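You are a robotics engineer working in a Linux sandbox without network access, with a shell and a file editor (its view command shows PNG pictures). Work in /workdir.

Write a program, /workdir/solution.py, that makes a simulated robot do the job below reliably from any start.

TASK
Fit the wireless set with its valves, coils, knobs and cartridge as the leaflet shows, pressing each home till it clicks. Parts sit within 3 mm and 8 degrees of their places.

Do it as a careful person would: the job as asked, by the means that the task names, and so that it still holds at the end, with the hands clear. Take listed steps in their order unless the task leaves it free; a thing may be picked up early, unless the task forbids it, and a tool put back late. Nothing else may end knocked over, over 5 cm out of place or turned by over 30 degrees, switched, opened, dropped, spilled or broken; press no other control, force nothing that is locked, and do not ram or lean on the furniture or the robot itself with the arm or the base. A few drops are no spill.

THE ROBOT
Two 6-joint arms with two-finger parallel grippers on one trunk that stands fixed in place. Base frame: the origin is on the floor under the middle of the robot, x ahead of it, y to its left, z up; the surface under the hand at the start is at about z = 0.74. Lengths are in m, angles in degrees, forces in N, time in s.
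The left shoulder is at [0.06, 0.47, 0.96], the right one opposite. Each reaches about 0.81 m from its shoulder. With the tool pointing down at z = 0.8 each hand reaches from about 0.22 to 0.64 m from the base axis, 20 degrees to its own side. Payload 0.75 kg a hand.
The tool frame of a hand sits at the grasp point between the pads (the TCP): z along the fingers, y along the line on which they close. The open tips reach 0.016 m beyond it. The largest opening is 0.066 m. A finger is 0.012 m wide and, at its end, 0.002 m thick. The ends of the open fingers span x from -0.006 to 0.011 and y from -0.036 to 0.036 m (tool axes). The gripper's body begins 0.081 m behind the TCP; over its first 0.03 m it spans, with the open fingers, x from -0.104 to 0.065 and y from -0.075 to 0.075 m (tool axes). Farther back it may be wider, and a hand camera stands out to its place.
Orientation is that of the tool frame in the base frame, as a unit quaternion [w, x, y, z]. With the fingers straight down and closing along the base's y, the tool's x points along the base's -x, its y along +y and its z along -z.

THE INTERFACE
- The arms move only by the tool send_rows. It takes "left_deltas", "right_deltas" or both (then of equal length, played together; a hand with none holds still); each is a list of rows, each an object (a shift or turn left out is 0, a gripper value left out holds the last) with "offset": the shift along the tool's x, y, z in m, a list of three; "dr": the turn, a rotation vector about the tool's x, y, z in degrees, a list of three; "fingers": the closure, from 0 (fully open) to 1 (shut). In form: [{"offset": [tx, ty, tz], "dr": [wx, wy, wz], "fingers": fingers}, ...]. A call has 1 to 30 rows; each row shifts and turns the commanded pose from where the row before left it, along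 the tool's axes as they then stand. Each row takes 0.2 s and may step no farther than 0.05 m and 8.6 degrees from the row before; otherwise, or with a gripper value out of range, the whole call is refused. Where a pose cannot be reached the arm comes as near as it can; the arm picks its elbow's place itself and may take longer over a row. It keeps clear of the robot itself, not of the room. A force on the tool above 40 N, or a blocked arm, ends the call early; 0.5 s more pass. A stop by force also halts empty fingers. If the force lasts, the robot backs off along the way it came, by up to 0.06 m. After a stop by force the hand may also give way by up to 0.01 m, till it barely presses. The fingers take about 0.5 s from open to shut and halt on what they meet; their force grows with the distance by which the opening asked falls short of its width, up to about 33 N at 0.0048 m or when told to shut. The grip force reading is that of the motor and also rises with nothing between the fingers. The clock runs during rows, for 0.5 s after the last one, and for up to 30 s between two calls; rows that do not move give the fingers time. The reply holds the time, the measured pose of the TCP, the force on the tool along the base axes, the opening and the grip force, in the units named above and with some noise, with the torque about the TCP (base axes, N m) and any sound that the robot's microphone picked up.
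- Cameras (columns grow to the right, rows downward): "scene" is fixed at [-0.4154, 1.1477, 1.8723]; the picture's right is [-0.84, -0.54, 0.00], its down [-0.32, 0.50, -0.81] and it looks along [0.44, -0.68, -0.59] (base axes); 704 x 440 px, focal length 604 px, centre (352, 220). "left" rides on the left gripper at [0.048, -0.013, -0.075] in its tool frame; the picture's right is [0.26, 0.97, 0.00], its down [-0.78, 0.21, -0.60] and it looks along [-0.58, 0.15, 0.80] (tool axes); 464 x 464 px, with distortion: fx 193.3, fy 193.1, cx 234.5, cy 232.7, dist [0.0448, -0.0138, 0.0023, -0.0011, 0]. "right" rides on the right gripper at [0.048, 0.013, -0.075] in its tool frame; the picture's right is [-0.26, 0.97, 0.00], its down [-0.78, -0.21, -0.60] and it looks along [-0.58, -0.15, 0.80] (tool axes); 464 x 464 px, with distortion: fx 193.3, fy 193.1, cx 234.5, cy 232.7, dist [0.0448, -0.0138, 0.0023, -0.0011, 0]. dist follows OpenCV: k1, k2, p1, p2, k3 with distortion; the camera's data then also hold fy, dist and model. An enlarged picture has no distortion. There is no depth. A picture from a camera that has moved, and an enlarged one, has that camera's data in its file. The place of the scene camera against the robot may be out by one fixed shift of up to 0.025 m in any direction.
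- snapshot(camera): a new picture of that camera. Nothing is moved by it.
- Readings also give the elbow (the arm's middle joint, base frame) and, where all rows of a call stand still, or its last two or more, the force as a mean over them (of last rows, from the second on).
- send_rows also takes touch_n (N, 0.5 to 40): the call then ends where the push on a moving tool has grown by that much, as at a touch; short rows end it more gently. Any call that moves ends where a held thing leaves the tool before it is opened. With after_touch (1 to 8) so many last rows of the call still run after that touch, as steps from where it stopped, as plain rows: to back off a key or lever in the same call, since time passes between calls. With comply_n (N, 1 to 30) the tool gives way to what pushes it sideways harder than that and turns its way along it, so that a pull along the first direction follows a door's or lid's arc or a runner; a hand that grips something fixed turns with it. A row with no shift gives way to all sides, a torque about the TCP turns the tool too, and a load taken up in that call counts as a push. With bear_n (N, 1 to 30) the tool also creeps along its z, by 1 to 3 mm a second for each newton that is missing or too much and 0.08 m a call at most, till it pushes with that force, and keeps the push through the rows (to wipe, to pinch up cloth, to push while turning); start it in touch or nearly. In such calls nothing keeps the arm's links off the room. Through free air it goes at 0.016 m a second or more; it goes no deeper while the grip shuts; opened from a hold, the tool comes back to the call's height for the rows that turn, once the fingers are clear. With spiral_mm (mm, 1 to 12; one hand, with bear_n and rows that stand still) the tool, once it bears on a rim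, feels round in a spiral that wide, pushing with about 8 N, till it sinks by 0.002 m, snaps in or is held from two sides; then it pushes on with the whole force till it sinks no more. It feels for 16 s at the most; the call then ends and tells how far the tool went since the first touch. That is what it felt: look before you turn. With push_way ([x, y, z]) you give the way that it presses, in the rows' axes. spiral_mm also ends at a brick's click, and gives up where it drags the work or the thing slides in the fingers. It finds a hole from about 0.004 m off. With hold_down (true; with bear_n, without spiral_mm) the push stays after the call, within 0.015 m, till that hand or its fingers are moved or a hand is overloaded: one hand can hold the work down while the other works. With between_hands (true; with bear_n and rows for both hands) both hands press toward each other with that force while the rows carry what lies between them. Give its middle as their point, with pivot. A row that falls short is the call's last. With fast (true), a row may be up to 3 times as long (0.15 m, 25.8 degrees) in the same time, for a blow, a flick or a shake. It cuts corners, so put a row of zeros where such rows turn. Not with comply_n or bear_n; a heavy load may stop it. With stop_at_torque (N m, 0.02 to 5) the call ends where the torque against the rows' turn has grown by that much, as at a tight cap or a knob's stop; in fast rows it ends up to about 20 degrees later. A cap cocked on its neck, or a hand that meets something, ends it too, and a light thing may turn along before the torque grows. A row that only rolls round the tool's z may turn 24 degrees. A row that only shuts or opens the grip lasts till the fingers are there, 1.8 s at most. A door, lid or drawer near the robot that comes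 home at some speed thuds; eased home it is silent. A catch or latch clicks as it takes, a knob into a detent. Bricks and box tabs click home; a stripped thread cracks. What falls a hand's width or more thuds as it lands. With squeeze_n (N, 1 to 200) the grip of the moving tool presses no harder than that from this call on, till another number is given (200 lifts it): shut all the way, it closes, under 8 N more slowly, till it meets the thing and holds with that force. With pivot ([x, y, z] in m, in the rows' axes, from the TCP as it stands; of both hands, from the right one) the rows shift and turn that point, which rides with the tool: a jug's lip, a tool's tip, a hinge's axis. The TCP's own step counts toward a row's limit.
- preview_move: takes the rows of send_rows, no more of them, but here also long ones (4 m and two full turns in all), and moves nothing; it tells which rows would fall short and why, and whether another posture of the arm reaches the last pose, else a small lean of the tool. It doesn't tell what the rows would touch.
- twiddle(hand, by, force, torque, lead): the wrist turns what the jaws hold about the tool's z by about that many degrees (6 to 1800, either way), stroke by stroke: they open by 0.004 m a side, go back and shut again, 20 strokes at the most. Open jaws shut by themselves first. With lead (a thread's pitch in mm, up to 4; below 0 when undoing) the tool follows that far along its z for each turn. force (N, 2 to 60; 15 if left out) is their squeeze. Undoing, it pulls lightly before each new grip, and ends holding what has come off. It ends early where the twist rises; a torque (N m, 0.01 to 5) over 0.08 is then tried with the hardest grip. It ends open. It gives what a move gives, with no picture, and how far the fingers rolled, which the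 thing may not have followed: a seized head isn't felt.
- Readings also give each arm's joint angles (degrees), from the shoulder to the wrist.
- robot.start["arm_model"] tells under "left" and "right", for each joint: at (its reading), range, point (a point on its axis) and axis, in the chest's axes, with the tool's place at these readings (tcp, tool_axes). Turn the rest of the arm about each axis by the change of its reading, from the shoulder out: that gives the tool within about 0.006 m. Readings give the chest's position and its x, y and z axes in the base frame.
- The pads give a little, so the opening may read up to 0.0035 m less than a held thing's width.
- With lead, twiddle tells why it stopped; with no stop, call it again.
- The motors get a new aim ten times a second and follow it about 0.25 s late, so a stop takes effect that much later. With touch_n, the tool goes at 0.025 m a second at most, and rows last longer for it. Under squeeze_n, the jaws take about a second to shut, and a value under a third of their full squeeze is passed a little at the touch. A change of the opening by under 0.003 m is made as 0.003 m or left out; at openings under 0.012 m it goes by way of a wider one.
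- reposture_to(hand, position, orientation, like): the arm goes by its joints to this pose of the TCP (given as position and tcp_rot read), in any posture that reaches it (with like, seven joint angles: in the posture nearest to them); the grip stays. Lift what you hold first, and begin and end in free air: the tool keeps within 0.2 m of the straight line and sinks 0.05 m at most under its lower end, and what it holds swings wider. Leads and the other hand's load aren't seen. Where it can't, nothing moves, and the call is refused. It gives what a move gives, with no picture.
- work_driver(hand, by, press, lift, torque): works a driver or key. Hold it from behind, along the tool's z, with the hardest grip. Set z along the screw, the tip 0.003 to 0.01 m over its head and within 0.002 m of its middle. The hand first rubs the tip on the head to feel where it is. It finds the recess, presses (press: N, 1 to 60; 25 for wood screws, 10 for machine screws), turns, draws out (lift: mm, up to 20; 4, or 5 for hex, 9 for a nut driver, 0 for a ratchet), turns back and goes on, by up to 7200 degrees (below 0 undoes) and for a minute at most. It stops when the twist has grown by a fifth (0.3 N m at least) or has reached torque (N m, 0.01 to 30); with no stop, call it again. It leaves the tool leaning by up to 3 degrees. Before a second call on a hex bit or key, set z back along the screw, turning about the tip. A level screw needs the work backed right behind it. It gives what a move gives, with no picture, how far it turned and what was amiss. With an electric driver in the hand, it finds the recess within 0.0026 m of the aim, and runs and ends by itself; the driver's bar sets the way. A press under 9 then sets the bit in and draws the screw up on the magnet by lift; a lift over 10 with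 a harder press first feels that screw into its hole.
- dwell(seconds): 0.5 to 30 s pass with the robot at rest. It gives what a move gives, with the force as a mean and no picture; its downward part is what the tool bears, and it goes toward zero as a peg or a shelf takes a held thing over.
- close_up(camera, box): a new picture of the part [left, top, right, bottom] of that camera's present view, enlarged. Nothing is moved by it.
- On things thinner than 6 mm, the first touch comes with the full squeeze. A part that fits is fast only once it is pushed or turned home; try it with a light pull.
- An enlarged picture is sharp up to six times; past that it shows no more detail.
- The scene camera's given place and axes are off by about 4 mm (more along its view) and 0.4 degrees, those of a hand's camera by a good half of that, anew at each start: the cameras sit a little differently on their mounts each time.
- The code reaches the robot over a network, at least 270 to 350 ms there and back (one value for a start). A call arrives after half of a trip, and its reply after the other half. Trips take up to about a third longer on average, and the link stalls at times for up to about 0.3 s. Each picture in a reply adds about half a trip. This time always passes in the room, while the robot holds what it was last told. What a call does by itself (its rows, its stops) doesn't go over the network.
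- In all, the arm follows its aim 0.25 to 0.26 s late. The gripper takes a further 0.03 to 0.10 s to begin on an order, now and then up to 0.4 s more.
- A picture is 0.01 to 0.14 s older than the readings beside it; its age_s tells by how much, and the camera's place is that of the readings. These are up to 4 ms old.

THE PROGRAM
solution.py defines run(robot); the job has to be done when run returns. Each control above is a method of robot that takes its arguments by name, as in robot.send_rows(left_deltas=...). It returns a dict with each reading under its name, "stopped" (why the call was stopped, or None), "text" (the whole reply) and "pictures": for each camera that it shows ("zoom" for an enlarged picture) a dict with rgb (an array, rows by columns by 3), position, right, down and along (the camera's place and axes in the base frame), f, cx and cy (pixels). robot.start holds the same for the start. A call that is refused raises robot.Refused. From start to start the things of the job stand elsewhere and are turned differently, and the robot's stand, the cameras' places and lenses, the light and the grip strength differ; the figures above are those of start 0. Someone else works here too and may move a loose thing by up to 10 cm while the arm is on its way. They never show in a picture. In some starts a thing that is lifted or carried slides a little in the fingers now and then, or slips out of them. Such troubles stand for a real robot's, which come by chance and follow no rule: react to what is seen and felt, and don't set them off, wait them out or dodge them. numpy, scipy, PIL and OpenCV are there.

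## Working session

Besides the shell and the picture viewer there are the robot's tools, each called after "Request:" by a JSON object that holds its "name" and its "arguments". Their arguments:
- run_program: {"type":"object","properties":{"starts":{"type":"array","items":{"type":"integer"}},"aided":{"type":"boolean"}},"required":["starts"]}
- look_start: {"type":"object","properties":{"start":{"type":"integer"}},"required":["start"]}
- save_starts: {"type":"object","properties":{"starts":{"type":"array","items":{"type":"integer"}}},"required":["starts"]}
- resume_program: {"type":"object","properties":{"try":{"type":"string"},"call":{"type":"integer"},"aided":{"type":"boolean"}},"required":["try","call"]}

Start 0 reads:
time: 0.0
left_position: [0.341, 0.0919, 0.9757]
left_tcp_rot: [-0.007, 0.002, 1.0, 0.01]
left_wrist_force: [0.3, 0.5, -0.3]
left_wrist_torque: [0.02, -0.03, 0.01]
left_width: 0.0659
left_grip_force: 0.0
left_joint angles: [53.4, 24.3, 0.0, 72.1, 0.0, 85.0, 53.1]
left_elbow: [0.166, 0.327, 1.209]
right_position: [0.2651, -0.1151, 1.0627]
right_tcp_rot: [-0.005, -0.002, 1.0, -0.01]
right_wrist_force: [-0.5, 0.3, -0.3]
right_wrist_torque: [0.01, -0.01, 0.03]
right_width: 0.0659
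right_grip_force: 0.0
right_joint angles: [60.0, 10.8, 0.0, 75.5, 0.0, 94.9, 59.7]
right_elbow: [0.1171, -0.3711, 1.2428]
chest position: [-0.0, 0.0002, 0.96]
chest axes: [[1.0, 0.0, 0.0], [0.0, 1.0, 0.0], [0.0, 0.0, 1.0]]
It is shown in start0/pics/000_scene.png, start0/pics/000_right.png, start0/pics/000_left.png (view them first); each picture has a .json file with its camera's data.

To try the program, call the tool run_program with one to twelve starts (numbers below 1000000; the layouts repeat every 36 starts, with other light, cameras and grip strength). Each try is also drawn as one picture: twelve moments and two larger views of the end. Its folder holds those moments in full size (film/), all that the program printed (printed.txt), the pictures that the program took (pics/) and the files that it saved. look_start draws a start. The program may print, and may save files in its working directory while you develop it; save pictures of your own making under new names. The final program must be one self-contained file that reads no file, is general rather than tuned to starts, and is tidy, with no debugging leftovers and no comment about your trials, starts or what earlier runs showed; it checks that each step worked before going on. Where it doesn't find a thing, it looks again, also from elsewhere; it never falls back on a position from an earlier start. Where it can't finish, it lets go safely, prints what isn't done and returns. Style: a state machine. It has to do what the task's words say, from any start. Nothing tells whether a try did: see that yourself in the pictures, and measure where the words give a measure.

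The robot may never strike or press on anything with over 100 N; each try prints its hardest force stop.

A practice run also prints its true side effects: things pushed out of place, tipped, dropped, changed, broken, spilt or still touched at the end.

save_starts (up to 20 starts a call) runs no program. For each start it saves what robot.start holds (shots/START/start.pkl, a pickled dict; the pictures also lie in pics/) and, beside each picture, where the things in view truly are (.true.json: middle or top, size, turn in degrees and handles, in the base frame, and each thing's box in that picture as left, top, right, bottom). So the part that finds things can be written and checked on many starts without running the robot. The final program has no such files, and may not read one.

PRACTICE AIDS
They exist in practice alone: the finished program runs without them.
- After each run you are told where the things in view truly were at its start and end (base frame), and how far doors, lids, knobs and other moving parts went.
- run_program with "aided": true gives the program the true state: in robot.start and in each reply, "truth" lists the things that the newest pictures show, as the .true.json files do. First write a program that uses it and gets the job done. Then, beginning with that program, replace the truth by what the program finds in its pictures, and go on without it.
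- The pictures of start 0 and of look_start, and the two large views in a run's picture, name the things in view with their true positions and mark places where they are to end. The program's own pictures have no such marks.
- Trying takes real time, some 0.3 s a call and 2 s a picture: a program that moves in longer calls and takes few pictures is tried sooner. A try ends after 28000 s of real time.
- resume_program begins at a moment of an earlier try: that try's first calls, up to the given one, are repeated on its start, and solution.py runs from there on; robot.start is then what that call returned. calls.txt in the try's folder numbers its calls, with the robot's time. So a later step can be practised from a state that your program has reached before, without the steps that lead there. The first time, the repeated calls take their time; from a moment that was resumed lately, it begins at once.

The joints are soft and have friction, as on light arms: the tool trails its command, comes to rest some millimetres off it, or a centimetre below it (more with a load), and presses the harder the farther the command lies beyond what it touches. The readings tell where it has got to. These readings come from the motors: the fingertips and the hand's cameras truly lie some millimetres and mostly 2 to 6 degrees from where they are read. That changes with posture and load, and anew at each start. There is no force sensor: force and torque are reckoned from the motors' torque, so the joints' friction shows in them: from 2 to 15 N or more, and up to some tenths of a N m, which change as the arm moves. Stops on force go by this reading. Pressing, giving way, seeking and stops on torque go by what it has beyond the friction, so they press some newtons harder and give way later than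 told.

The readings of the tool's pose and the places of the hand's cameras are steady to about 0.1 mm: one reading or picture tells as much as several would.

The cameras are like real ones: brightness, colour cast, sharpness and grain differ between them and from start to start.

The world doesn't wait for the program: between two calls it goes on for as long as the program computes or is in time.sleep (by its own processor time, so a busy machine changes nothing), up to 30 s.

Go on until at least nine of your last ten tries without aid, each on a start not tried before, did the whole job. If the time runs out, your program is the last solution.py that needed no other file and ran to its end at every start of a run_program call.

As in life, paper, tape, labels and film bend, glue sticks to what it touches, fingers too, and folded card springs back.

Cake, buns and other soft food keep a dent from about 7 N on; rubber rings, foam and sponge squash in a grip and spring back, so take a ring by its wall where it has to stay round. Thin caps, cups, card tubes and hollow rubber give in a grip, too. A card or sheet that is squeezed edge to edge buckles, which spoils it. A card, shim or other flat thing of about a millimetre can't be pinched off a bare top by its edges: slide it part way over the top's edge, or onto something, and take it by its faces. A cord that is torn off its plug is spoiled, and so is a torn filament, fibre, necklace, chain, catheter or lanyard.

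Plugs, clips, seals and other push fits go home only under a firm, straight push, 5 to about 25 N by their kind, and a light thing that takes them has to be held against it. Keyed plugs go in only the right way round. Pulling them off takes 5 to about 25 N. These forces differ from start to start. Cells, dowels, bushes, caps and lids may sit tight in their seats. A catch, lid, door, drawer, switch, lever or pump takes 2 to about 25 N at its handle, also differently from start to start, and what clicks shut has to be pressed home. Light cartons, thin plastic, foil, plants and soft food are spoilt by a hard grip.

```bash
cd /workdir; ls -laR . | head -50; cat start0/pics/*.json; nproc; free -g; python3 -c "import cv2, scipy, numpy; print(cv2.__version__, scipy.__version__, numpy.__version__)"; pip list 2>/dev/null
```

```text
.:
total 16
drwxr-xr-x  4 agent agent 4096 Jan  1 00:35 .
drwxr-xr-x 22 root  root  4096 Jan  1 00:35 ..
drwxr-xr-x  2 agent agent 4096 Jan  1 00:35 pics
drwxr-xr-x  3 agent agent 4096 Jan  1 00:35 start0

./pics:
total 8
drwxr-xr-x 2 agent agent 4096 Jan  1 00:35 .
drwxr-xr-x 4 agent agent 4096 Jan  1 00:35 ..

./start0:
total 12
drwxr-xr-x 3 agent agent 4096 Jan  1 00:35 .
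drwxr-xr-x 4 agent agent 4096 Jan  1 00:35 ..
drwxr-xr-x 2 agent agent 4096 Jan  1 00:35 pics

./start0/pics:
total 1072
drwxr-xr-x 2 agent agent   4096 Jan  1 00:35 .
drwxr-xr-x 3 agent agent   4096 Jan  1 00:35 ..
-rw-r--r-- 1 agent agent    276 Jan  1  1970 000_left.json
-rw-r--r-- 1 agent agent 338506 Jan  1  1970 000_left.png
-rw-r--r-- 1 agent agent    280 Jan  1  1970 000_right.json
-rw-r--r-- 1 agent agent 296834 Jan  1  1970 000_right.png
-rw-r--r-- 1 agent agent    200 Jan  1  1970 000_scene.json
-rw-r--r-- 1 agent agent 436913 Jan  1  1970 000_scene.png
{"position": [0.2951, 0.0776, 1.0504], "right": [-0.2531, 0.9672, 0.0207], "down": [0.7836, 0.1925, 0.5906], "along": [0.5673, 0.1657, -0.8066], "f": 193.3, "cx": 234.5, "cy": 232.7, "fy": 193.1, "dist": [0.0448, -0.0138, 0.0023, -0.0011, 0], "model": "radial", "age_s": 0.02}{"position": [0.2184, -0.1012, 1.1382], "right": [0.2512, 0.9677, -0.0203], "down": [0.7822, -0.1906, 0.5932], "along": [0.5702, -0.1649, -0.8048], "f": 193.3, "cx": 234.5, "cy": 232.7, "fy": 193.1, "dist": [0.0448, -0.0138, 0.0023, -0.0011, 0], "model": "radial", "age_s": 0.028}{"position": [-0.4154, 1.1477, 1.8723], "right": [-0.8405, -0.5417, 0.0], "down": [-0.3212, 0.4983, -0.8053], "along": [0.4363, -0.6769, -0.5928], "f": 604.4, "cx": 352.0, "cy": 220.0, "age_s": 0.029}2
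               total        used        free      shared  buff/cache   available
Mem:               3           0           3           0           0           3
Swap:              0           0           0
4.12.0 1.16.1 2.3.5
```

View /workdir/start0/pics/000_scene.png

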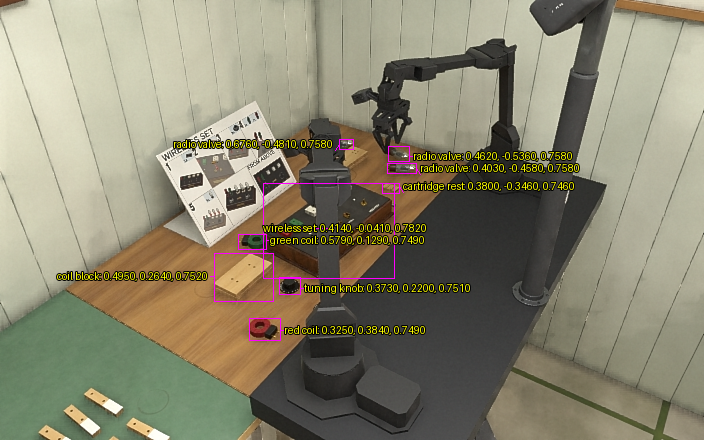

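View /workdir/start0/pics/000_right.png

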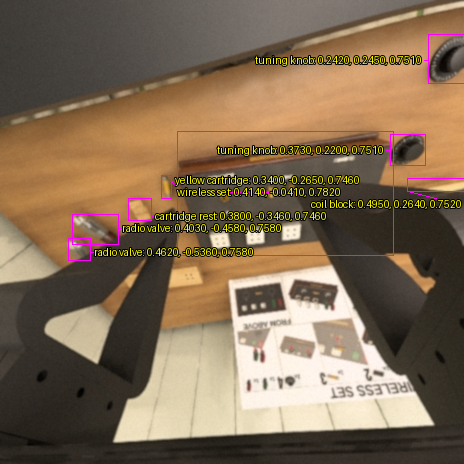

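View /workdir/start0/pics/000_left.png

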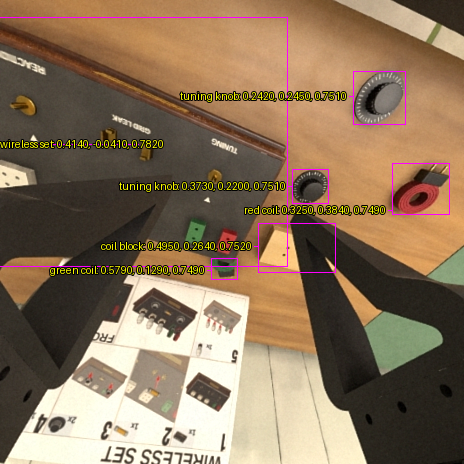

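Request:
{"name": "save_starts", "arguments": {"starts": [0,1,2,3,4,5,6,7,8,9,10,11,12,13,14,15,16,17,18,19]}}

```text
shots/0: start.pkl, pics/000_scene.true.json, pics/000_right.true.json, pics/000_left.true.json
shots/1: start.pkl, pics/000_scene.true.json, pics/000_right.true.json, pics/000_left.true.json
shots/2: start.pkl, pics/000_scene.true.json, pics/000_right.true.json, pics/000_left.true.json
shots/3: start.pkl, pics/000_scene.true.json, pics/000_right.true.json, pics/000_left.true.json
shots/4: start.pkl, pics/000_scene.true.json, pics/000_right.true.json, pics/000_left.true.json
shots/5: start.pkl, pics/000_scene.true.json, pics/000_right.true.json, pics/000_left.true.json
shots/6: start.pkl, pics/000_scene.true.json, pics/000_right.true.json, pics/000_left.true.json
shots/7: start.pkl, pics/000_scene.true.json, pics/000_right.true.json, pics/000_left.true.json
shots/8: start.pkl, pics/000_scene.true.json, pics/000_right.true.json, pics/000_left.true.json
shots/9: start.pkl, pics/000_scene.true.json, pics/000_right.true.json, pics/000_left.true.json
shots/10: start.pkl, pics/000_scene.true.json, pics/000_right.true.json, pics/000_left.true.json
shots/11: start.pkl, pics/000_scene.true.json, pics/000_right.true.json, pics/000_left.true.json
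shots/12: start.pkl, pics/000_scene.true.json, pics/000_right.true.json, pics/000_left.true.json
shots/13: start.pkl, pics/000_scene.true.json, pics/000_right.true.json, pics/000_left.true.json
shots/14: start.pkl, pics/000_scene.true.json, pics/000_right.true.json, pics/000_left.true.json
shots/15: start.pkl, pics/000_scene.true.json, pics/000_right.true.json, pics/000_left.true.json
shots/16: start.pkl, pics/000_scene.true.json, pics/000_right.true.json, pics/000_left.true.json
shots/17: start.pkl, pics/000_scene.true.json, pics/000_right.true.json, pics/000_left.true.json
shots/18: start.pkl, pics/000_scene.true.json, pics/000_right.true.json, pics/000_left.true.json
shots/19: start.pkl, pics/000_scene.true.json, pics/000_right.true.json, pics/000_left.true.json
```

```bash
cd /workdir; ls -R shots | head -40; cat shots/0/pics/*.true.json
```

```text
shots:
0
1
10
11
12
13
14
15
16
17
18
19
2
3
4
5
6
7
8
9

shots/0:
pics
start.pkl

shots/0/pics:
000_left.json
000_left.png
000_left.true.json
000_right.json
000_right.png
000_right.true.json
000_scene.json
000_scene.png
000_scene.true.json

shots/1:
pics
start.pkl
{"time_s": 0.0, "things": [{"name": "wireless set", "centre": [0.414, -0.041, 0.782], "size": [0.38, 0.21, 0.084], "yaw": -94.0, "tilt": 0, "foot_top_z": [0.74, 0.824], "box": [-10, 17, 287, 266]}, {"name": "radio valve", "centre": [0.676, -0.481, 0.758], "size": [0.038, 0.038, 0.1], "yaw": -41.0, "tilt": 86, "foot_top_z": [0.732, 0.783]}, {"name": "radio valve", "centre": [0.403, -0.458, 0.758], "size": [0.038, 0.038, 0.1], "yaw": -50.0, "tilt": 86, "foot_top_z": [0.732, 0.783]}, {"name": "radio valve", "centre": [0.462, -0.536, 0.758], "size": [0.038, 0.038, 0.1], "yaw": -84.0, "tilt": 86, "foot_top_z": [0.732, 0.783]}, {"name": "red coil", "centre": [0.325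, 0.384, 0.749], "size": [0.018, 0.051, 0.08], "yaw": 5.0, "tilt": 91, "foot_top_z": [0.739, 0.759], "box": [392, 163, 449, 214]}, {"name": "green coil", "centre": [0.579, 0.129, 0.749], "size": [0.018, 0.051, 0.08], "yaw": -155.0, "tilt": 91, "foot_top_z": [0.739, 0.759], "box": [211, 258, 237, 279]}, {"name": "tuning knob", "centre": [0.373, 0.22, 0.751], "size": [0.056, 0.056, 0.023], "yaw": 179.0, "tilt": 0, "foot_top_z": [0.74, 0.763], "box": [292, 169, 328, 203]}, {"name": "tuning knob", "centre": [0.242, 0.245, 0.751], "size": [0.056, 0.056, 0.023], "yaw": -23.0, "tilt": 0, "foot_top_z": [0.74, 0.763], "box": [353, 71, 405, 124]}, {"name": "yellow cartridge", "centre": [0.34, -0.265, 0.746], "size": [0.046, 0.012, 0.012], "yaw": -13.0, "tilt": 0, "foot_top_z": [0.74, 0.752]}, {"name": "coil block", "centre": [0.495, 0.264, 0.752], "size": [0.15, 0.08, 0.025], "yaw": -90.0, "tilt": 0, "foot_top_z": [0.74, 0.765], "box": [258, 223, 335, 272]}, {"name": "cartridge rest", "centre": [0.38, -0.346, 0.746], "size": [0.03, 0.05, 0.012], "yaw": -90.0, "tilt": 0, "foot_top_z": [0.74, 0.752]}]}{"time_s": 0.0, "things": [{"name": "wireless set", "centre": [0.414, -0.041, 0.782], "size": [0.38, 0.21, 0.084], "yaw": -94.0, "tilt": 0, "foot_top_z": [0.74, 0.824], "box": [177, 131, 393, 255]}, {"name": "radio valve", "centre": [0.676, -0.481, 0.758], "size": [0.038, 0.038, 0.1], "yaw": -41.0, "tilt": 86, "foot_top_z": [0.732, 0.783]}, {"name": "radio valve", "centre": [0.403, -0.458, 0.758], "size": [0.038, 0.038, 0.1], "yaw": -50.0, "tilt": 86, "foot_top_z": [0.732, 0.783], "box": [72, 214, 118, 244]}, {"name": "radio valve", "centre": [0.462, -0.536, 0.758], "size": [0.038, 0.038, 0.1], "yaw": -84.0, "tilt": 86, "foot_top_z": [0.732, 0.783], "box": [68, 238, 90, 260]}, {"name":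 "red coil", "centre": [0.325, 0.384, 0.749], "size": [0.018, 0.051, 0.08], "yaw": 5.0, "tilt": 91, "foot_top_z": [0.739, 0.759]}, {"name": "green coil", "centre": [0.579, 0.129, 0.749], "size": [0.018, 0.051, 0.08], "yaw": -155.0, "tilt": 91, "foot_top_z": [0.739, 0.759]}, {"name": "tuning knob", "centre": [0.373, 0.22, 0.751], "size": [0.056, 0.056, 0.023], "yaw": 179.0, "tilt": 0, "foot_top_z": [0.74, 0.763], "box": [390, 134, 425, 165]}, {"name": "tuning knob", "centre": [0.242, 0.245, 0.751], "size": [0.056, 0.056, 0.023], "yaw": -23.0, "tilt": 0, "foot_top_z": [0.74, 0.763], "box": [428, 34, 474, 83]}, {"name": "yellow cartridge", "centre": [0.34, -0.265, 0.746], "size": [0.046, 0.012, 0.012], "yaw": -13.0, "tilt": 0, "foot_top_z": [0.74, 0.752], "box": [161, 175, 171, 198]}, {"name": "coil block", "centre": [0.495, 0.264, 0.752], "size": [0.15, 0.08, 0.025], "yaw": -90.0, "tilt": 0, "foot_top_z": [0.74, 0.765], "box": [407, 178, 466, 191]}, {"name": "cartridge rest", "centre": [0.38, -0.346, 0.746], "size": [0.03, 0.05, 0.012], "yaw": -90.0, "tilt": 0, "foot_top_z": [0.74, 0.752], "box": [128, 198, 151, 220]}]}{"time_s": 0.0, "things": [{"name": "wireless set", "centre": [0.414, -0.041, 0.782], "size": [0.38, 0.21, 0.084], "yaw": -94.0, "tilt": 0, "foot_top_z": [0.74, 0.824], "box": [263, 183, 394, 278]}, {"name": "radio valve", "centre": [0.676, -0.481, 0.758], "size": [0.038, 0.038, 0.1], "yaw": -41.0, "tilt": 86, "foot_top_z": [0.732, 0.783], "box": [339, 139, 353, 149]}, {"name": "radio valve", "centre": [0.403, -0.458, 0.758], "size": [0.038, 0.038, 0.1], "yaw": -50.0, "tilt": 86, "foot_top_z": [0.732, 0.783], "box": [387, 163, 416, 173]}, {"name": "radio valve", "centre": [0.462, -0.536, 0.758], "size": [0.038, 0.038, 0.1], "yaw": -84.0, "tilt": 86, "foot_top_z":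 [0.732, 0.783], "box": [388, 146, 409, 161]}, {"name": "red coil", "centre": [0.325, 0.384, 0.749], "size": [0.018, 0.051, 0.08], "yaw": 5.0, "tilt": 91, "foot_top_z": [0.739, 0.759], "box": [249, 318, 280, 340]}, {"name": "green coil", "centre": [0.579, 0.129, 0.749], "size": [0.018, 0.051, 0.08], "yaw": -155.0, "tilt": 91, "foot_top_z": [0.739, 0.759], "box": [238, 234, 266, 249]}, {"name": "tuning knob", "centre": [0.373, 0.22, 0.751], "size": [0.056, 0.056, 0.023], "yaw": 179.0, "tilt": 0, "foot_top_z": [0.74, 0.763], "box": [279, 277, 300, 294]}, {"name": "tuning knob", "centre": [0.242, 0.245, 0.751], "size": [0.056, 0.056, 0.023], "yaw": -23.0, "tilt": 0, "foot_top_z": [0.74, 0.763]}, {"name": "yellow cartridge", "centre": [0.34, -0.265, 0.746], "size": [0.046, 0.012, 0.012], "yaw": -13.0, "tilt": 0, "foot_top_z": [0.74, 0.752]}, {"name": "coil block", "centre": [0.495, 0.264, 0.752], "size": [0.15, 0.08, 0.025], "yaw": -90.0, "tilt": 0, "foot_top_z": [0.74, 0.765], "box": [214, 253, 273, 301]}, {"name": "cartridge rest", "centre": [0.38, -0.346, 0.746], "size": [0.03, 0.05, 0.012], "yaw": -90.0, "tilt": 0, "foot_top_z": [0.74, 0.752], "box": [382, 183, 399, 193]}]}
```

```bash
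cd /workdir; python3 -c "
import pickle, json
s=pickle.load(open('shots/0/start.pkl','rb'))
for k,v in s.items():
    if k=='pictures':
        for c,p in v.items(): print(c,{a:(b if a!='rgb' else b.shape) for a,b in p.items()})
    else: print(k,':',v)
for i in range(20):
    t=json.load(open(f'shots/{i}/pics/000_scene.true.json'))
    print('START',i)
    for th in t['things']: print('  ',th['name'],th['centre'],th['size'],th['yaw'],th['tilt'], [k for k in th if k not in('name','centre','size','yaw','tilt','foot_top_z','box')])
" | cut -c1-2500 | head -150
```

```text
stopped : None
text : time: 0.0
left_position: [0.341, 0.0919, 0.9757]
left_tcp_rot: [-0.007, 0.002, 1.0, 0.01]
left_wrist_force: [0.3, 0.5, -0.3]
left_wrist_torque: [0.02, -0.03, 0.01]
left_width: 0.0659
left_grip_force: 0.0
left_joint angles: [53.4, 24.3, 0.0, 72.1, 0.0, 85.0, 53.1]
left_elbow: [0.166, 0.327, 1.209]
right_position: [0.2651, -0.1151, 1.0627]
right_tcp_rot: [-0.005, -0.002, 1.0, -0.01]
right_wrist_force: [-0.5, 0.3, -0.3]
right_wrist_torque: [0.01, -0.01, 0.03]
right_width: 0.0659
right_grip_force: 0.0
right_joint angles: [60.0, 10.8, 0.0, 75.5, 0.0, 94.9, 59.7]
right_elbow: [0.1171, -0.3711, 1.2428]
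chest position: [-0.0, 0.0002, 0.96]
chest axes: [[1.0, 0.0, 0.0], [0.0, 1.0, 0.0], [0.0, 0.0, 1.0]]
time : 0.0
left_position : [0.341, 0.0919, 0.9757]
left_tcp_rot : [-0.007, 0.002, 1.0, 0.01]
left_wrist_force : [0.3, 0.5, -0.3]
left_wrist_torque : [0.02, -0.03, 0.01]
left_width : 0.0659
left_grip_force : 0.0
left_joint angles : [53.4, 24.3, 0.0, 72.1, 0.0, 85.0, 53.1]
left_elbow : [0.166, 0.327, 1.209]
right_position : [0.2651, -0.1151, 1.0627]
right_tcp_rot : [-0.005, -0.002, 1.0, -0.01]
right_wrist_force : [-0.5, 0.3, -0.3]
right_wrist_torque : [0.01, -0.01, 0.03]
right_width : 0.0659
right_grip_force : 0.0
right_joint angles : [60.0, 10.8, 0.0, 75.5, 0.0, 94.9, 59.7]
right_elbow : [0.1171, -0.3711, 1.2428]
chest position : [-0.0, 0.0002, 0.96]
chest axes : [[1.0, 0.0, 0.0], [0.0, 1.0, 0.0], [0.0, 0.0, 1.0]]
scene {'position': array([-0.4154,  1.1477,  1.8723]), 'right': array([-0.8405, -0.5417,  0.    ]), 'down': array([-0.3212,  0.4983, -0.8053]), 'along': array([ 0.4363, -0.6769, -0.5928]), 'f': 604.4, 'cx': 352.0, 'cy': 220.0, 'age_s': 0.029, 'rgb': (440, 704, 3)}
right {'position': array([ 0.2184, -0.1012,  1.1382]), 'right': array([ 0.2512,  0.9677, -0.0203]), 'down': array([ 0.7822, -0.1906,  0.5932]), 'along': array([ 0.5702, -0.1649, -0.8048]), 'f': 193.3, 'cx': 234.5, 'cy': 232.7, 'fy': 193.1, 'dist': array([ 0.0448, -0.0138,  0.0023, -0.0011,  0.    ]), 'model': 'radial', 'age_s': 0.028, 'rgb': (464, 464, 3)}
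left {'position': array([0.2951, 0.0776, 1.0504]), 'right': array([-0.2531,  0.9672,  0.0207]), 'down': array([0.7836, 0.1925, 0.5906]), 'along': array([ 0.5673,  0.1657, -0.8066]), 'f': 193.3, 'cx': 234.5, 'cy': 232.7, 'fy': 193.1, 'dist': array([ 0.0448, -0.0138,  0.0023, -0.0011,  0.    ]), 'model': 'radial', 'age_s': 0.02, 'rgb': (464, 464, 3)}
arm_model : {'left': {'at': [53.38, 24.32, 0.0, 72.05, 0.02, 84.96, 53.13], 'range': [[-175.0, 175.0], [-104.0, 70.0], [0.0, 0.0], [2.0, 178.0], [-175.0, 175.0], [-105.0, 126.0], [-175.0, 175.0]], 'point': [[0.06, 0.47, -0.0481], [0.06, 0.47, 0.0], [0.06, 0.47, 0.0], [0.1661, 0.3273, 0.2488], [0.2846, 0.1677, 0.2266], [0.3439, 0.088, 0.2155], [0.3424, 0.0899, 0.1108]], 'axis': [[0.0, 0.0, -1.0], [0.8026, 0.5965, 0.0], [0.0, 0.0, 0.0], [0.8026, 0.5965, 0.0], [-0.5928, 0.7977, 0.1111], [0.8026, 0.5965, -0.0004], [0.0143, -0.0185, 0.9997]], 'slides': [False, False, False, False, False, False, False], 'tcp': [0.3411, 0.0917, 0.0158], 'tool_axes': [[-0.9999, 0.0034, 0.0135], [0.0037, 0.9998, 0.0185], [-0.0135, 0.0185, -0.9997]]}, 'right': {'at': [59.98, 10.82, 0.0, 75.53, 0.03, 94.89, 59.72], 'range': [[-175.0, 175.0], [-104.0, 70.0], [0.0, 0.0], [2.0, 178.0], [-175.0, 175.0], [-105.0, 126.0], [-175.0, 175.0]], 'point': [[0.06, -0.47, -0.048], [0.06, -0.47, 0.0], [0.06, -0.47, 0.0], [0.1175, -0.3706, 0.2835], [0.2173, -0.1978, 0.2962], [0.2673, -0.1114, 0.3026], [0.2661, -0.1133, 0.1979]], 'axis': [[0.0, 0.0, 1.0], [-0.8658, 0.5004, 0.0], [0.0, 0.0, 0.0], [-0.8658, 0.5004, 0.0], [0.4994, 0.8641, 0.0637], [-0.8658, 0.5003, 0.0006], [-0.0114, -0.0185, -0.9998]], 'slides': [False, False, False, False, False, False, False], 'tcp': [0.2651, -0.1151, 0.1029], 'tool_axes': [[-0.9999, -0.0036, 0.0106], [-0.0038, 0.9998, -0.0185], [-0.0106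, -0.0185, -0.9998]]}}
START 0
   wireless set [0.414, -0.041, 0.782] [0.38, 0.21, 0.084] -94.0 0 []
   radio valve [0.676, -0.481, 0.758] [0.038, 0.038, 0.1] -41.0 86 []
   radio valve [0.403, -0.458, 0.758] [0.038, 0.038, 0.1] -50.0 86 []
   radio valve [0.462, -0.536, 0.758] [0.038, 0.038, 0.1] -84.0 86 []
   red coil [0.325, 0.384, 0.749] [0.018, 0.051, 0.08] 5.0 91 []
   green coil [0.579, 0.129, 0.749] [0.018, 0.051, 0.08] -155.0 91 []
   tuning knob [0.373, 0.22, 0.751] [0.056, 0.056, 0.023] 179.0 0 []
   tuning knob [0.242, 0.245, 0.751] [0.056, 0.056, 0.023] -23.0 0 []
   yellow cartridge [0.34, -0.265, 0.746] [0.046, 0.012, 0.012] -13.0 0 []
   coil block [0.495, 0.264, 0.752] [0.15, 0.08, 0.025] -90.0 0 []
   cartridge rest [0.38, -0.346, 0.746] [0.03, 0.05, 0.012] -90.0 0 []
START 1
   wireless set [0.431, -0.049, 0.782] [0.38, 0.21, 0.084] -89.0 0 []
   radio valve [0.319, -0.337, 0.758] [0.038, 0.038, 0.1] 106.0 86 []
   radio valve [0.587, -0.308, 0.758] [0.038, 0.038, 0.1] -15.0 86 []
   radio valve [0.567, -0.457, 0.758] [0.038, 0.038, 0.1] -10.0 86 []
   red coil [0.648, 0.239, 0.749] [0.018, 0.051, 0.08] -106.0 91 []
   green coil [0.275, 0.332, 0.749] [0.018, 0.051, 0.08] 154.0 91 []
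   tuning knob [0.431, 0.331, 0.751] [0.056, 0.056, 0.023] 62.0 0 []
   tuning knob [0.298, 0.251, 0.751] [0.056, 0.056, 0.023] 161.0 0 []
   yellow cartridge [0.366, -0.43, 0.746] [0.046, 0.012, 0.012] 133.0 0 []
   cartridge rest [0.381, -0.346, 0.746] [0.03, 0.05, 0.012] -92.0 0 []
   valve block [0.49, -0.381, 0.752] [0.21, 0.07, 0.025] -90.0 0 []
   coil block [0.558, 0.278, 0.752] [0.15, 0.08, 0.025] -81.0 0 []
   leaflet [0.751, -0.081, 0.873] [0.42, 0.193, 0.265] -94.0 0 []
START 2
   wireless set [0.49, -0.154, 0.782] [0.38, 0.21, 0.084] 177.0 0 []
   radio valve [0.367, -0.448, 0.758] [0.038, 0.038, 0.1] 111.0 85 []
   radio valve [0.331, -0.389, 0.758] [0.038, 0.038, 0.1] 71.0 86 []
   radio valve [0.432, -0.327, 0.758] [0.038, 0.038, 0.1] -180.0 86 []
   red coil [0.347, 0.101, 0.749] [0.018, 0.051, 0.08] -141.0 91 []
   green coil [0.616, -0.011, 0.749] [0.018, 0.051, 0.08] -110.0 91 []
   tuning knob [0.31, 0.24, 0.751] [0.056, 0.056, 0.023] -35.0 0 []
   tuning knob [0.451, 0.088, 0.751] [0.056, 0.056, 0.023] -104.0 0 []
   yellow cartridge [0.57, -0.333, 0.746] [0.046, 0.012, 0.012] 108.0 0 []
   coil block [0.545, 0.164, 0.752] [0.15, 0.08, 0.025] -90.0 0 []
   cartridge rest [0.431, -0.446, 0.746] [0.03, 0.05, 0.012] -90.0 0 []
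START 3
   wireless set [0.44, -0.046, 0.782] [0.38, 0.21, 0.084] -90.0 0 []
   radio valve [0.55, -0.527, 0.757] [0.038, 0.038, 0.1] -147.0 88 []
   radio valve [0.34, -0.287, 0.758] [0.038, 0.038, 0.1] 17.0 86 []
   radio valve [0.618, -0.436, 0.758] [0.038, 0.038, 0.1] 5.0 86 []
   red coil [0.359, 0.37, 0.749] [0.018, 0.051, 0.08] -101.0 91 []
   green coil [0.37, 0.274, 0.749] [0.018, 0.051, 0.08] 62.0 91 []
   tuning knob [0.574, 0.395, 0.751] [0.056, 0.056, 0.023] 119.0 0 []
   tuning knob [0.236, 0.108, 0.751] [0.056, 0.056, 0.023] 174.0 0 []
   yellow cartridge [0.25, -0.033, 0.746] [0.046, 0.012, 0.012] -179.0 0 []
   coil block [0.495, 0.264, 0.752] [0.15, 0.08, 0.025] -90.0 0 []
   leaflet [0.669, 0.065, 0.873] [0.42, 0.193, 0.265] -90.0 0 []
   cartridge rest [0.38, -0.346, 0.746] [0.03, 0.05, 0.012] -90.0 0 []
START 4
   wireless set [0.359, -0.089, 0.782] [0.38, 0.21, 0.084] 91.0 0 []
   radio valve [0.453, -0.584, 0.758] [0.038, 0.038, 0.1] 135.0 86 []
   radio valve [0.366, -0.486, 0.758] [0.038, 0.038, 0.1] -134.0 86 []
   radio valve [0.574, -0.228, 0.758] [0.038, 0.038, 0.1] 113.0 86 []
   red coil [0.503, 0.339, 0.749] [0.018, 0.051, 0.08] 33.0 91 []
   green coil [0.541, -0.066, 0.749] [0.018, 0.051, 0.08] -119.0 91 []
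   tuning knob [0.603, 0.194, 0.751] [0.056, 0.056, 0.023] 136.0 0 []
   tuning knob [0.547, 0.063, 0.751] [0.056, 0.056, 0.023] 94.0 0 []
   yellow cartridge [0.347, -0.336, 0.746] [0.046, 0.012, 0.012] 19.0 0 []
   coil block [0.495, 0.214, 0.752] [0.15, 0.08, 0.025] -90.0 0 []
   cartridge rest [0.38, -0.396, 0.746] [0.03, 0.05, 0.012] -90.0 0 []
   valve block [0.49, -0.431, 0.752] [0.21, 0.07, 0.025] -90.0 0 []
   leaflet [0.751, -0.071, 0.873] [0.42, 0.193, 0.265] -90.0 0 []
START 5
   wireless set [0.416, -0.092, 0.782] [0.38, 0.21, 0.084] 176.0 0 []
   radio valve [0.292, -0.288, 0.758] [0.038, 0.038, 0.1] 115.0 86 []
   radio valve [0.414, -0.381, 0.758] [0.038, 0.038, 0.1] -27.0 86 []
   radio valve [0.405, -0.527, 0.757] [0.038, 0.038, 0.1] -166.0 88 []
   red coil [0.378, 0.34, 0.749] [0.018, 0.051, 0.08] -97.0 91 []
   green coil [0.509, 0.244, 0.749] [0.018, 0.051, 0.08] -3.0 91 []
   tuning knob [0.325, 0.196, 0.751] [0.056, 0.056, 0.023] -54.0 0 []
   tuning knob [0.567, 0.138, 0.751] [0.056, 0.056, 0.023] 108.0 0 []
   yellow cartridge [0.554, -0.381, 0.746] [0.046, 0.012, 0.012] -115.0 0 []
   coil block [0.427, 0.194, 0.752] [0.15, 0.08, 0.025] -88.0 0 []
   cartridge rest [0.374, -0.345, 0.746] [0.03, 0.05, 0.012] -93.0 0 []
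   valve block [0.473, -0.419, 0.752] [0.21, 0.07, 0.025] -88.0 0 []
START 6
   wireless set [0.414, 0.049, 0.782] [0.38, 0.21, 0.084] 1.0 0 []
   radio valve [0.401, -0.279, 0.758] [0.038, 0.038, 0.1] -67.0 86 []
   radio valve [0.314, -0.38, 0.757] [0.038, 0.038, 0.1] -88.0 88 []
   radio valve [0.607, -0.254, 0.758] [0.038, 0.038, 0.1] -143.0 86 []
   red coil [0.418, 0.383, 0.749] [0.018, 0.051, 0.08] -170.0 91 []
   green coil [0.628, 0.231, 0.749] [0.018, 0.051, 0.08] 68.0 91 []
   tuning knob [0.323, 0.226, 0.751] [0.056, 0.056, 0.023] -103.0 0 []
   tuning knob [0.653, 0.307, 0.751] [0.056, 0.056, 0.023] 163.0 0 []
   yellow cartridge [0.485, -0.184, 0.746] [0.046, 0.012, 0.012] -93.0 0 []
   cartridge rest [0.381, -0.346, 0.746] [0.03, 0.05, 0.012] -90.0 0 []
   valve block [0.518, -0.342, 0.752] [0.21, 0.07, 0.025] -99.0 0 []
   coil block [0.563, 0.279, 0.752] [0.15, 0.08, 0.025] -92.0 0 []
START 7
   wireless set [0.4, -0.059, 0.782] [0.38, 0.21, 0.084] -94.0 0 []
   radio valve [0.605, -0.289, 0.758] [0.038, 0.038, 0.1] -64.0 86 []
   radio valve [0.311, -0.338, 0.757] [0.038, 0.038, 0.1] 129.0 88 []
   radio valve [0.579, -0.412, 0.758] [0.038, 0.038, 0.1] 30.0 86 []
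   red coil [0.587, 0.397, 0.749] [0.018, 0.051, 0.08] 89.0 91 []
   green coil [0.575, 0.227, 0.749] [0.018, 0.051, 0.08] 72.0 91 []
   tuning knob [0.278, 0.196, 0.751] [0.056, 0.056, 0.023] -150.0 0 []
   tuning knob [0.388, 0.278, 0.751] [0.056, 0.056, 0.023] 1.0 0 []
   yellow cartridge [0.385, -0.469, 0.746] [0.046, 0.012, 0.012] -175.0 0 []
   cartridge rest [0.385, -0.346, 0.746] [0.03, 0.05, 0.012] -93.0 0 []
   valve block [0.526, -0.418, 0.752] [0.21, 0.07, 0.025] -81.0 0 []
   coil block [0.517, 0.299, 0.752] [0.15, 0.08, 0.025] -96.0 0 []
START 8
   wireless set [0.44, -0.046, 0.782] [0.38, 0.21, 0.084] -90.0 0 []
   radio valve [0.412, -0.513, 0.758] [0.038, 0.038, 0.1] -128.0 86 []
```

```bash
cd /workdir; mkdir -p v; python3 -c "
from PIL import Image
W=Image.new('RGB',(704*3,440*3))
for i in range(9):
    W.paste(Image.open(f'shots/{i}/pics/000_scene.png'),(704*(i%3),440*(i//3)))
W.save('v/m0.png')
"
```

```text
(no output)
```

View /workdir/v/m0.png

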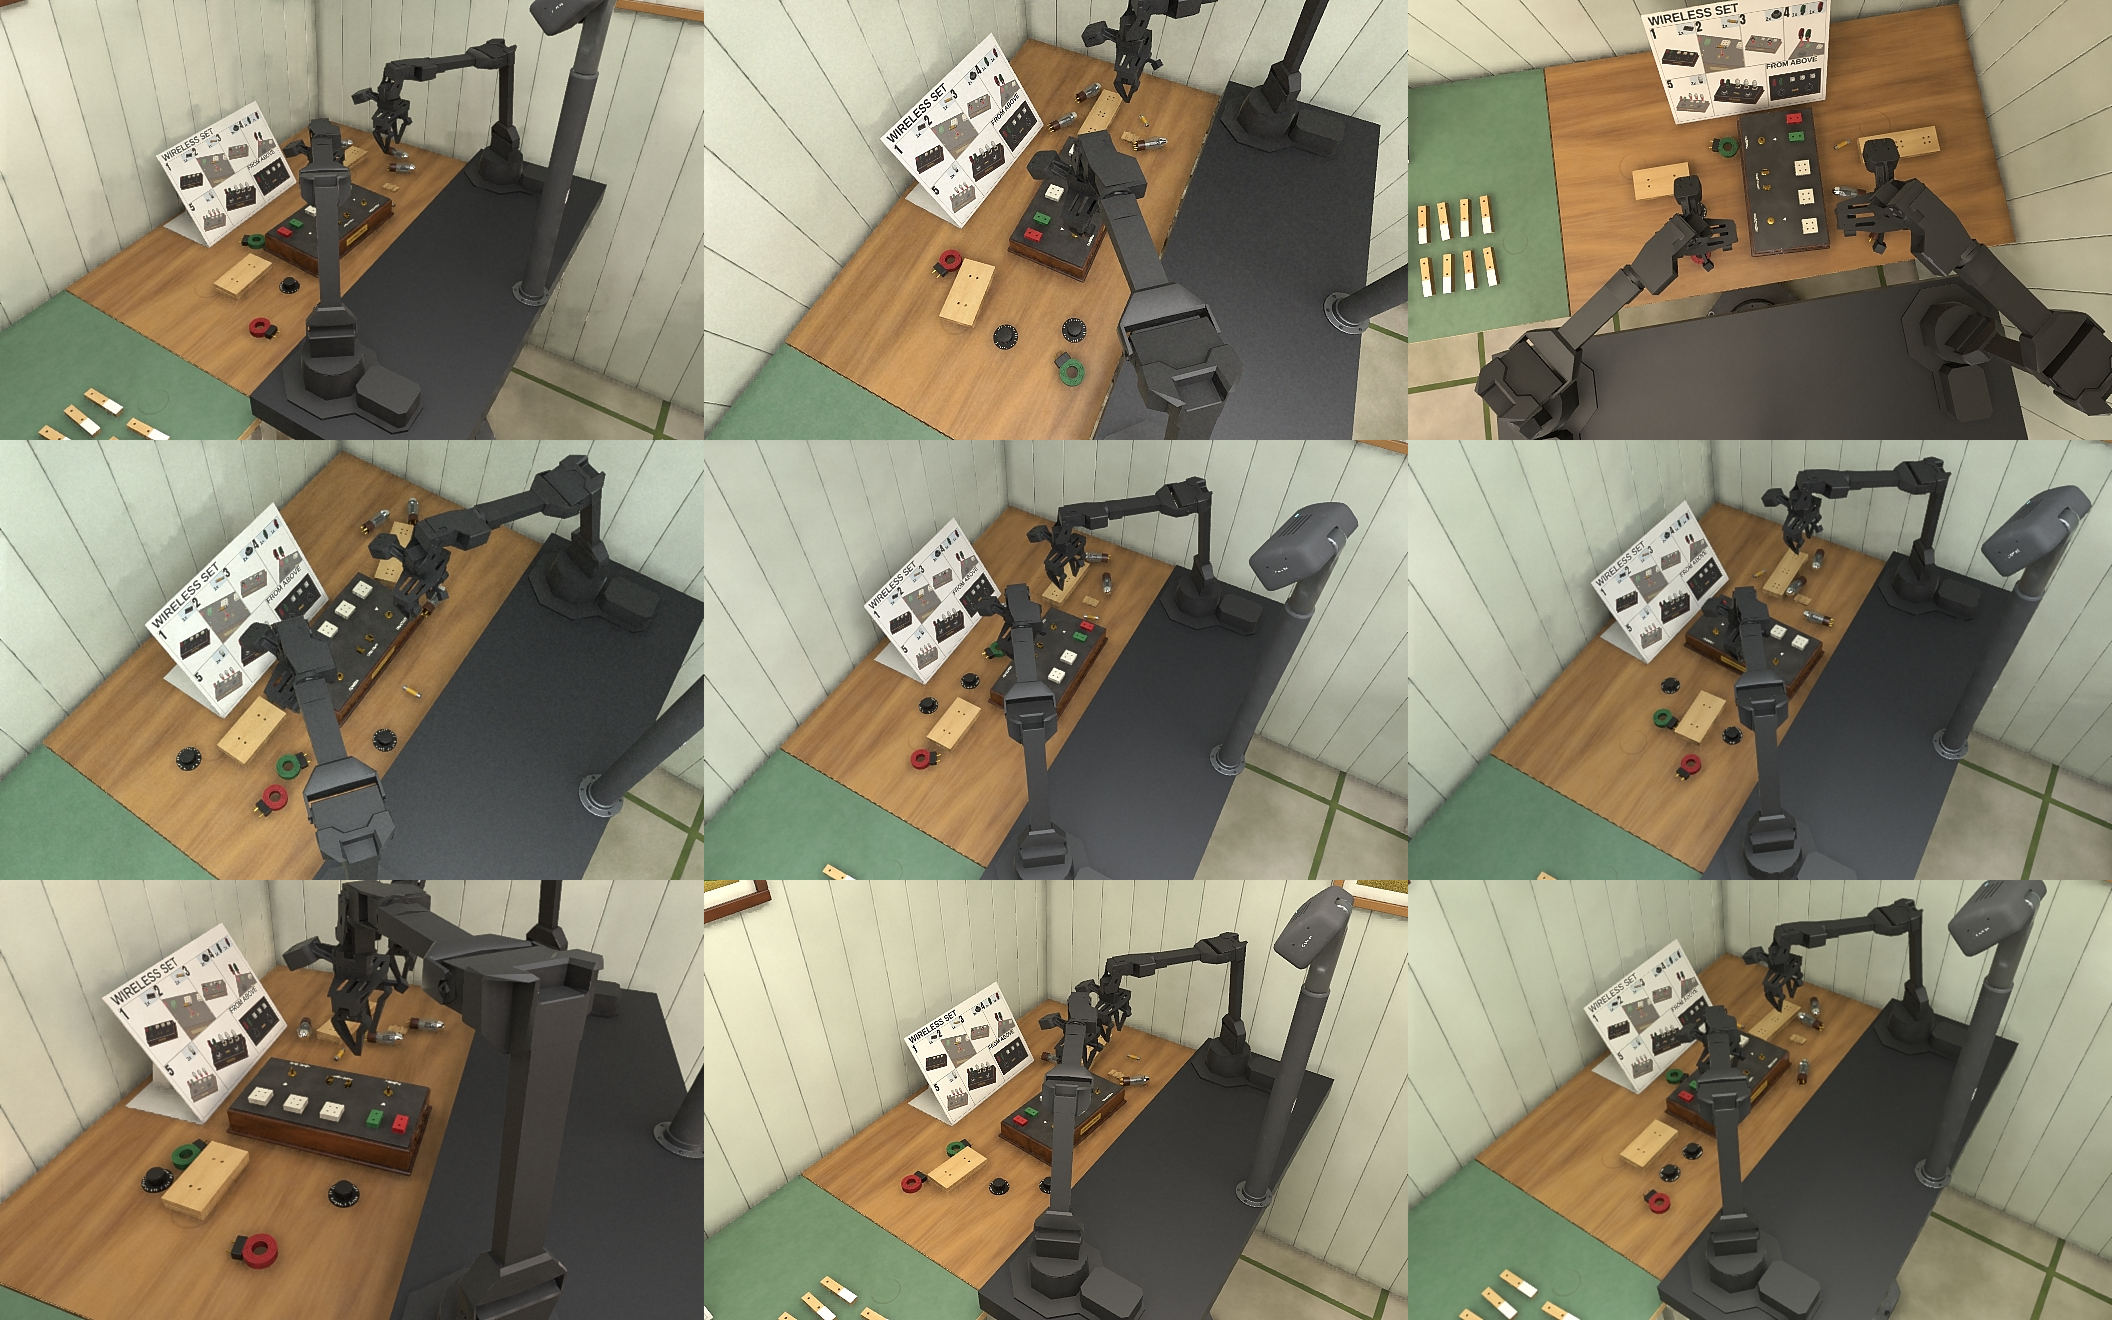

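Request:
{"name": "save_starts", "arguments": {"starts": [20,21,22,23,24,25,26,27,28,29,30,31,32,33,34,35]}}

```text
shots/20: start.pkl, pics/000_scene.true.json, pics/000_right.true.json, pics/000_left.true.json
shots/21: start.pkl, pics/000_scene.true.json, pics/000_right.true.json, pics/000_left.true.json
shots/22: start.pkl, pics/000_scene.true.json, pics/000_right.true.json, pics/000_left.true.json
shots/23: start.pkl, pics/000_scene.true.json, pics/000_right.true.json, pics/000_left.true.json
shots/24: start.pkl, pics/000_scene.true.json, pics/000_right.true.json, pics/000_left.true.json
shots/25: start.pkl, pics/000_scene.true.json, pics/000_right.true.json, pics/000_left.true.json
shots/26: start.pkl, pics/000_scene.true.json, pics/000_right.true.json, pics/000_left.true.json
shots/27: start.pkl, pics/000_scene.true.json, pics/000_right.true.json, pics/000_left.true.json
shots/28: start.pkl, pics/000_scene.true.json, pics/000_right.true.json, pics/000_left.true.json
shots/29: start.pkl, pics/000_scene.true.json, pics/000_right.true.json, pics/000_left.true.json
shots/30: start.pkl, pics/000_scene.true.json, pics/000_right.true.json, pics/000_left.true.json
shots/31: start.pkl, pics/000_scene.true.json, pics/000_right.true.json, pics/000_left.true.json
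shots/32: start.pkl, pics/000_scene.true.json, pics/000_right.true.json, pics/000_left.true.json
shots/33: start.pkl, pics/000_scene.true.json, pics/000_right.true.json, pics/000_left.true.json
shots/34: start.pkl, pics/000_scene.true.json, pics/000_right.true.json, pics/000_left.true.json
shots/35: start.pkl, pics/000_scene.true.json, pics/000_right.true.json, pics/000_left.true.json
```

```bash
cd /workdir; cat > solution.py <<'EOF'
import numpy as np
from PIL import Image
def run(robot):
    print([m for m in dir(robot) if not m.startswith('_')])
    for i,b in enumerate([[230,0,430,130],[235,0,335,70],[320,0,425,65],[240,55,340,125],[330,50,430,115],[320,100,440,260],[290,120,350,175],[400,120,550,220]]):
        r=robot.close_up(camera='scene',box=b)
        p=r['pictures']['zoom']
        print(r['text'], {k:v for k,v in p.items() if k!='rgb'}, p['rgb'].shape)
    r=robot.close_up(camera='left',box=[100,100,364,364])
    p=r['pictures']['zoom']
    print(r['text'], {k:v for k,v in p.items() if k!='rgb'}, p['rgb'].shape)
    r=robot.close_up(camera='left',box=[0,0,464,464])
    p=r['pictures']['zoom']
    print(r['text'], {k:v for k,v in p.items() if k!='rgb'}, p['rgb'].shape)
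    r=robot.close_up(camera='left',box=[200,200,240,240])
    p=r['pictures']['zoom']
    print(r['text'], {k:v for k,v in p.items() if k!='rgb'}, p['rgb'].shape)
    r=robot.snapshot(camera='left')
    print(r)
    r=robot.send_rows(left_deltas=[{'offset':[0,0,-0.01]}])
    print({k:v for k,v in r.items() if k!='pictures'}, r['pictures'].keys())
EOF
```

```text
(no output)
```

Request:
{"name": "run_program", "arguments": {"starts": [2], "aided": true}}

```text
start 2: the program ran to its end; ended at 7 s after 13 calls; force stops 0; side effects: none; picture: runs/003_start2/film.png
truly, at the start (base frame, m): wireless set middle [0.49, -0.154, 0.782], turned 177.0 degrees; radio valve middle [0.367, -0.448, 0.758], turned 111.0 degrees; radio valve middle [0.331, -0.389, 0.758], turned 71.0 degrees; radio valve middle [0.432, -0.327, 0.758], turned -180.0 degrees; red coil middle [0.347, 0.101, 0.749], turned -141.0 degrees; green coil middle [0.616, -0.011, 0.749], turned -110.0 degrees; tuning knob middle [0.31, 0.24, 0.751], turned -35.0 degrees; tuning knob middle [0.451, 0.088, 0.751], turned -104.0 degrees; yellow cartridge middle [0.57, -0.333, 0.746], turned 108.0 degrees; coil block middle [0.545, 0.164, 0.752], turned -90.0 degrees; cartridge rest middle [0.431, -0.446, 0.746], turned -90.0 degrees
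truly, at the end (base frame, m): wireless set middle [0.49, -0.154, 0.782], turned 177.0 degrees; radio valve middle [0.367, -0.448, 0.758], turned 111.0 degrees; radio valve middle [0.331, -0.389, 0.758], turned 71.0 degrees; radio valve middle [0.432, -0.327, 0.758], turned -180.0 degrees; red coil middle [0.347, 0.101, 0.749], turned -141.0 degrees; green coil middle [0.616, -0.011, 0.749], turned -110.0 degrees; tuning knob middle [0.31, 0.24, 0.751], turned -35.0 degrees; tuning knob middle [0.451, 0.088, 0.751], turned -104.0 degrees; yellow cartridge middle [0.57, -0.333, 0.746], turned 108.0 degrees; coil block middle [0.545, 0.164, 0.752], turned -90.0 degrees; cartridge rest middle [0.431, -0.446, 0.746], turned -90.0 degrees
hest axes: [[1.0, 0.0, 0.0], [0.0, 1.0, 0.0], [0.0, 0.0, 1.0]]", 'time': 7.0, 'left_position': [0.3485, 0.0516, 0.9839], 'left_tcp_rot': [-0.009, 0.003, 1.0, 0.013], 'left_wrist_force': [-5.5, 7.4, -3.1], 'left_wrist_torque': [-0.08, 0.0, 0.03], 'left_width': 0.0661, 'left_grip_force': 0.1, 'left_joint angles': [55.4, 33.3, 0.0, 55.5, 0.1, 93.0, 55.0], 'left_elbow': [0.182, 0.293, 1.178], 'right_position': [0.3245, -0.2641, 1.0917], 'right_tcp_rot': [-0.009, 0.0, 1.0, -0.004], 'right_wrist_force': [-0.7, 0.0, 0.0], 'right_wrist_torque': [0.0, -0.07, -0.03], 'right_width': 0.0661, 'right_grip_force': 0.1, 'right_joint angles': [37.8, -3.6, 0.0, 88.2, 0.2, 96.5, 37.7], 'right_elbow': [0.0921, -0.445, 1.2632], "left joints allow a turn about the tool's z of": [230.0, -120.0], 'chest position': [-0.0001, 0.0001, 0.9599], 'chest axes': [[1.0, 0.0, 0.0], [0.0, 1.0, 0.0], [0.0, 0.0, 1.0]], 'truth': [{'name': 'wireless set', 'centre': [0.49, -0.154, 0.782], 'size': [0.38, 0.21, 0.084], 'yaw': 177.0, 'tilt': 0, 'foot_top_z': [0.74, 0.824]}, {'name':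 'radio valve', 'centre': [0.367, -0.448, 0.758], 'size': [0.038, 0.038, 0.1], 'yaw': 111.0, 'tilt': 85, 'foot_top_z': [0.731, 0.785]}, {'name': 'radio valve', 'centre': [0.331, -0.389, 0.758], 'size': [0.038, 0.038, 0.1], 'yaw': 71.0, 'tilt': 86, 'foot_top_z': [0.732, 0.783]}, {'name': 'radio valve', 'centre': [0.432, -0.327, 0.758], 'size': [0.038, 0.038, 0.1], 'yaw': -180.0, 'tilt': 86, 'foot_top_z': [0.732, 0.783]}, {'name': 'red coil', 'centre': [0.347, 0.101, 0.749], 'size': [0.018, 0.051, 0.08], 'yaw': -141.0, 'tilt': 91, 'foot_top_z': [0.739, 0.759]}, {'name': 'green coil', 'centre': [0.616, -0.011, 0.749], 'size': [0.018, 0.051, 0.08], 'yaw': -110.0, 'tilt': 91, 'foot_top_z': [0.739, 0.759]}, {'name': 'tuning knob', 'centre': [0.31, 0.24, 0.751], 'size': [0.056, 0.056, 0.023], 'yaw': -35.0, 'tilt': 0, 'foot_top_z': [0.74, 0.763]}, {'name': 'tuning knob', 'centre': [0.451, 0.088, 0.751], 'size': [0.056, 0.056, 0.023], 'yaw': -104.0, 'tilt': 0, 'foot_top_z': [0.74, 0.763]}, {'name': 'yellow cartridge', 'centre': [0.57, -0.333, 0.746], 'size': [0.046, 0.012, 0.012], 'yaw': 108.0, 'tilt': 0, 'foot_top_z': [0.74, 0.752]}, {'name': 'coil block', 'centre': [0.545, 0.164, 0.752], 'size': [0.15, 0.08, 0.025], 'yaw': -90.0, 'tilt': 0, 'foot_top_z': [0.74, 0.765]}, {'name': 'cartridge rest', 'centre': [0.431, -0.446, 0.746], 'size': [0.03, 0.05, 0.012], 'yaw': -90.0, 'tilt': 0, 'foot_top_z': [0.74, 0.752]}]} dict_keys([])
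```

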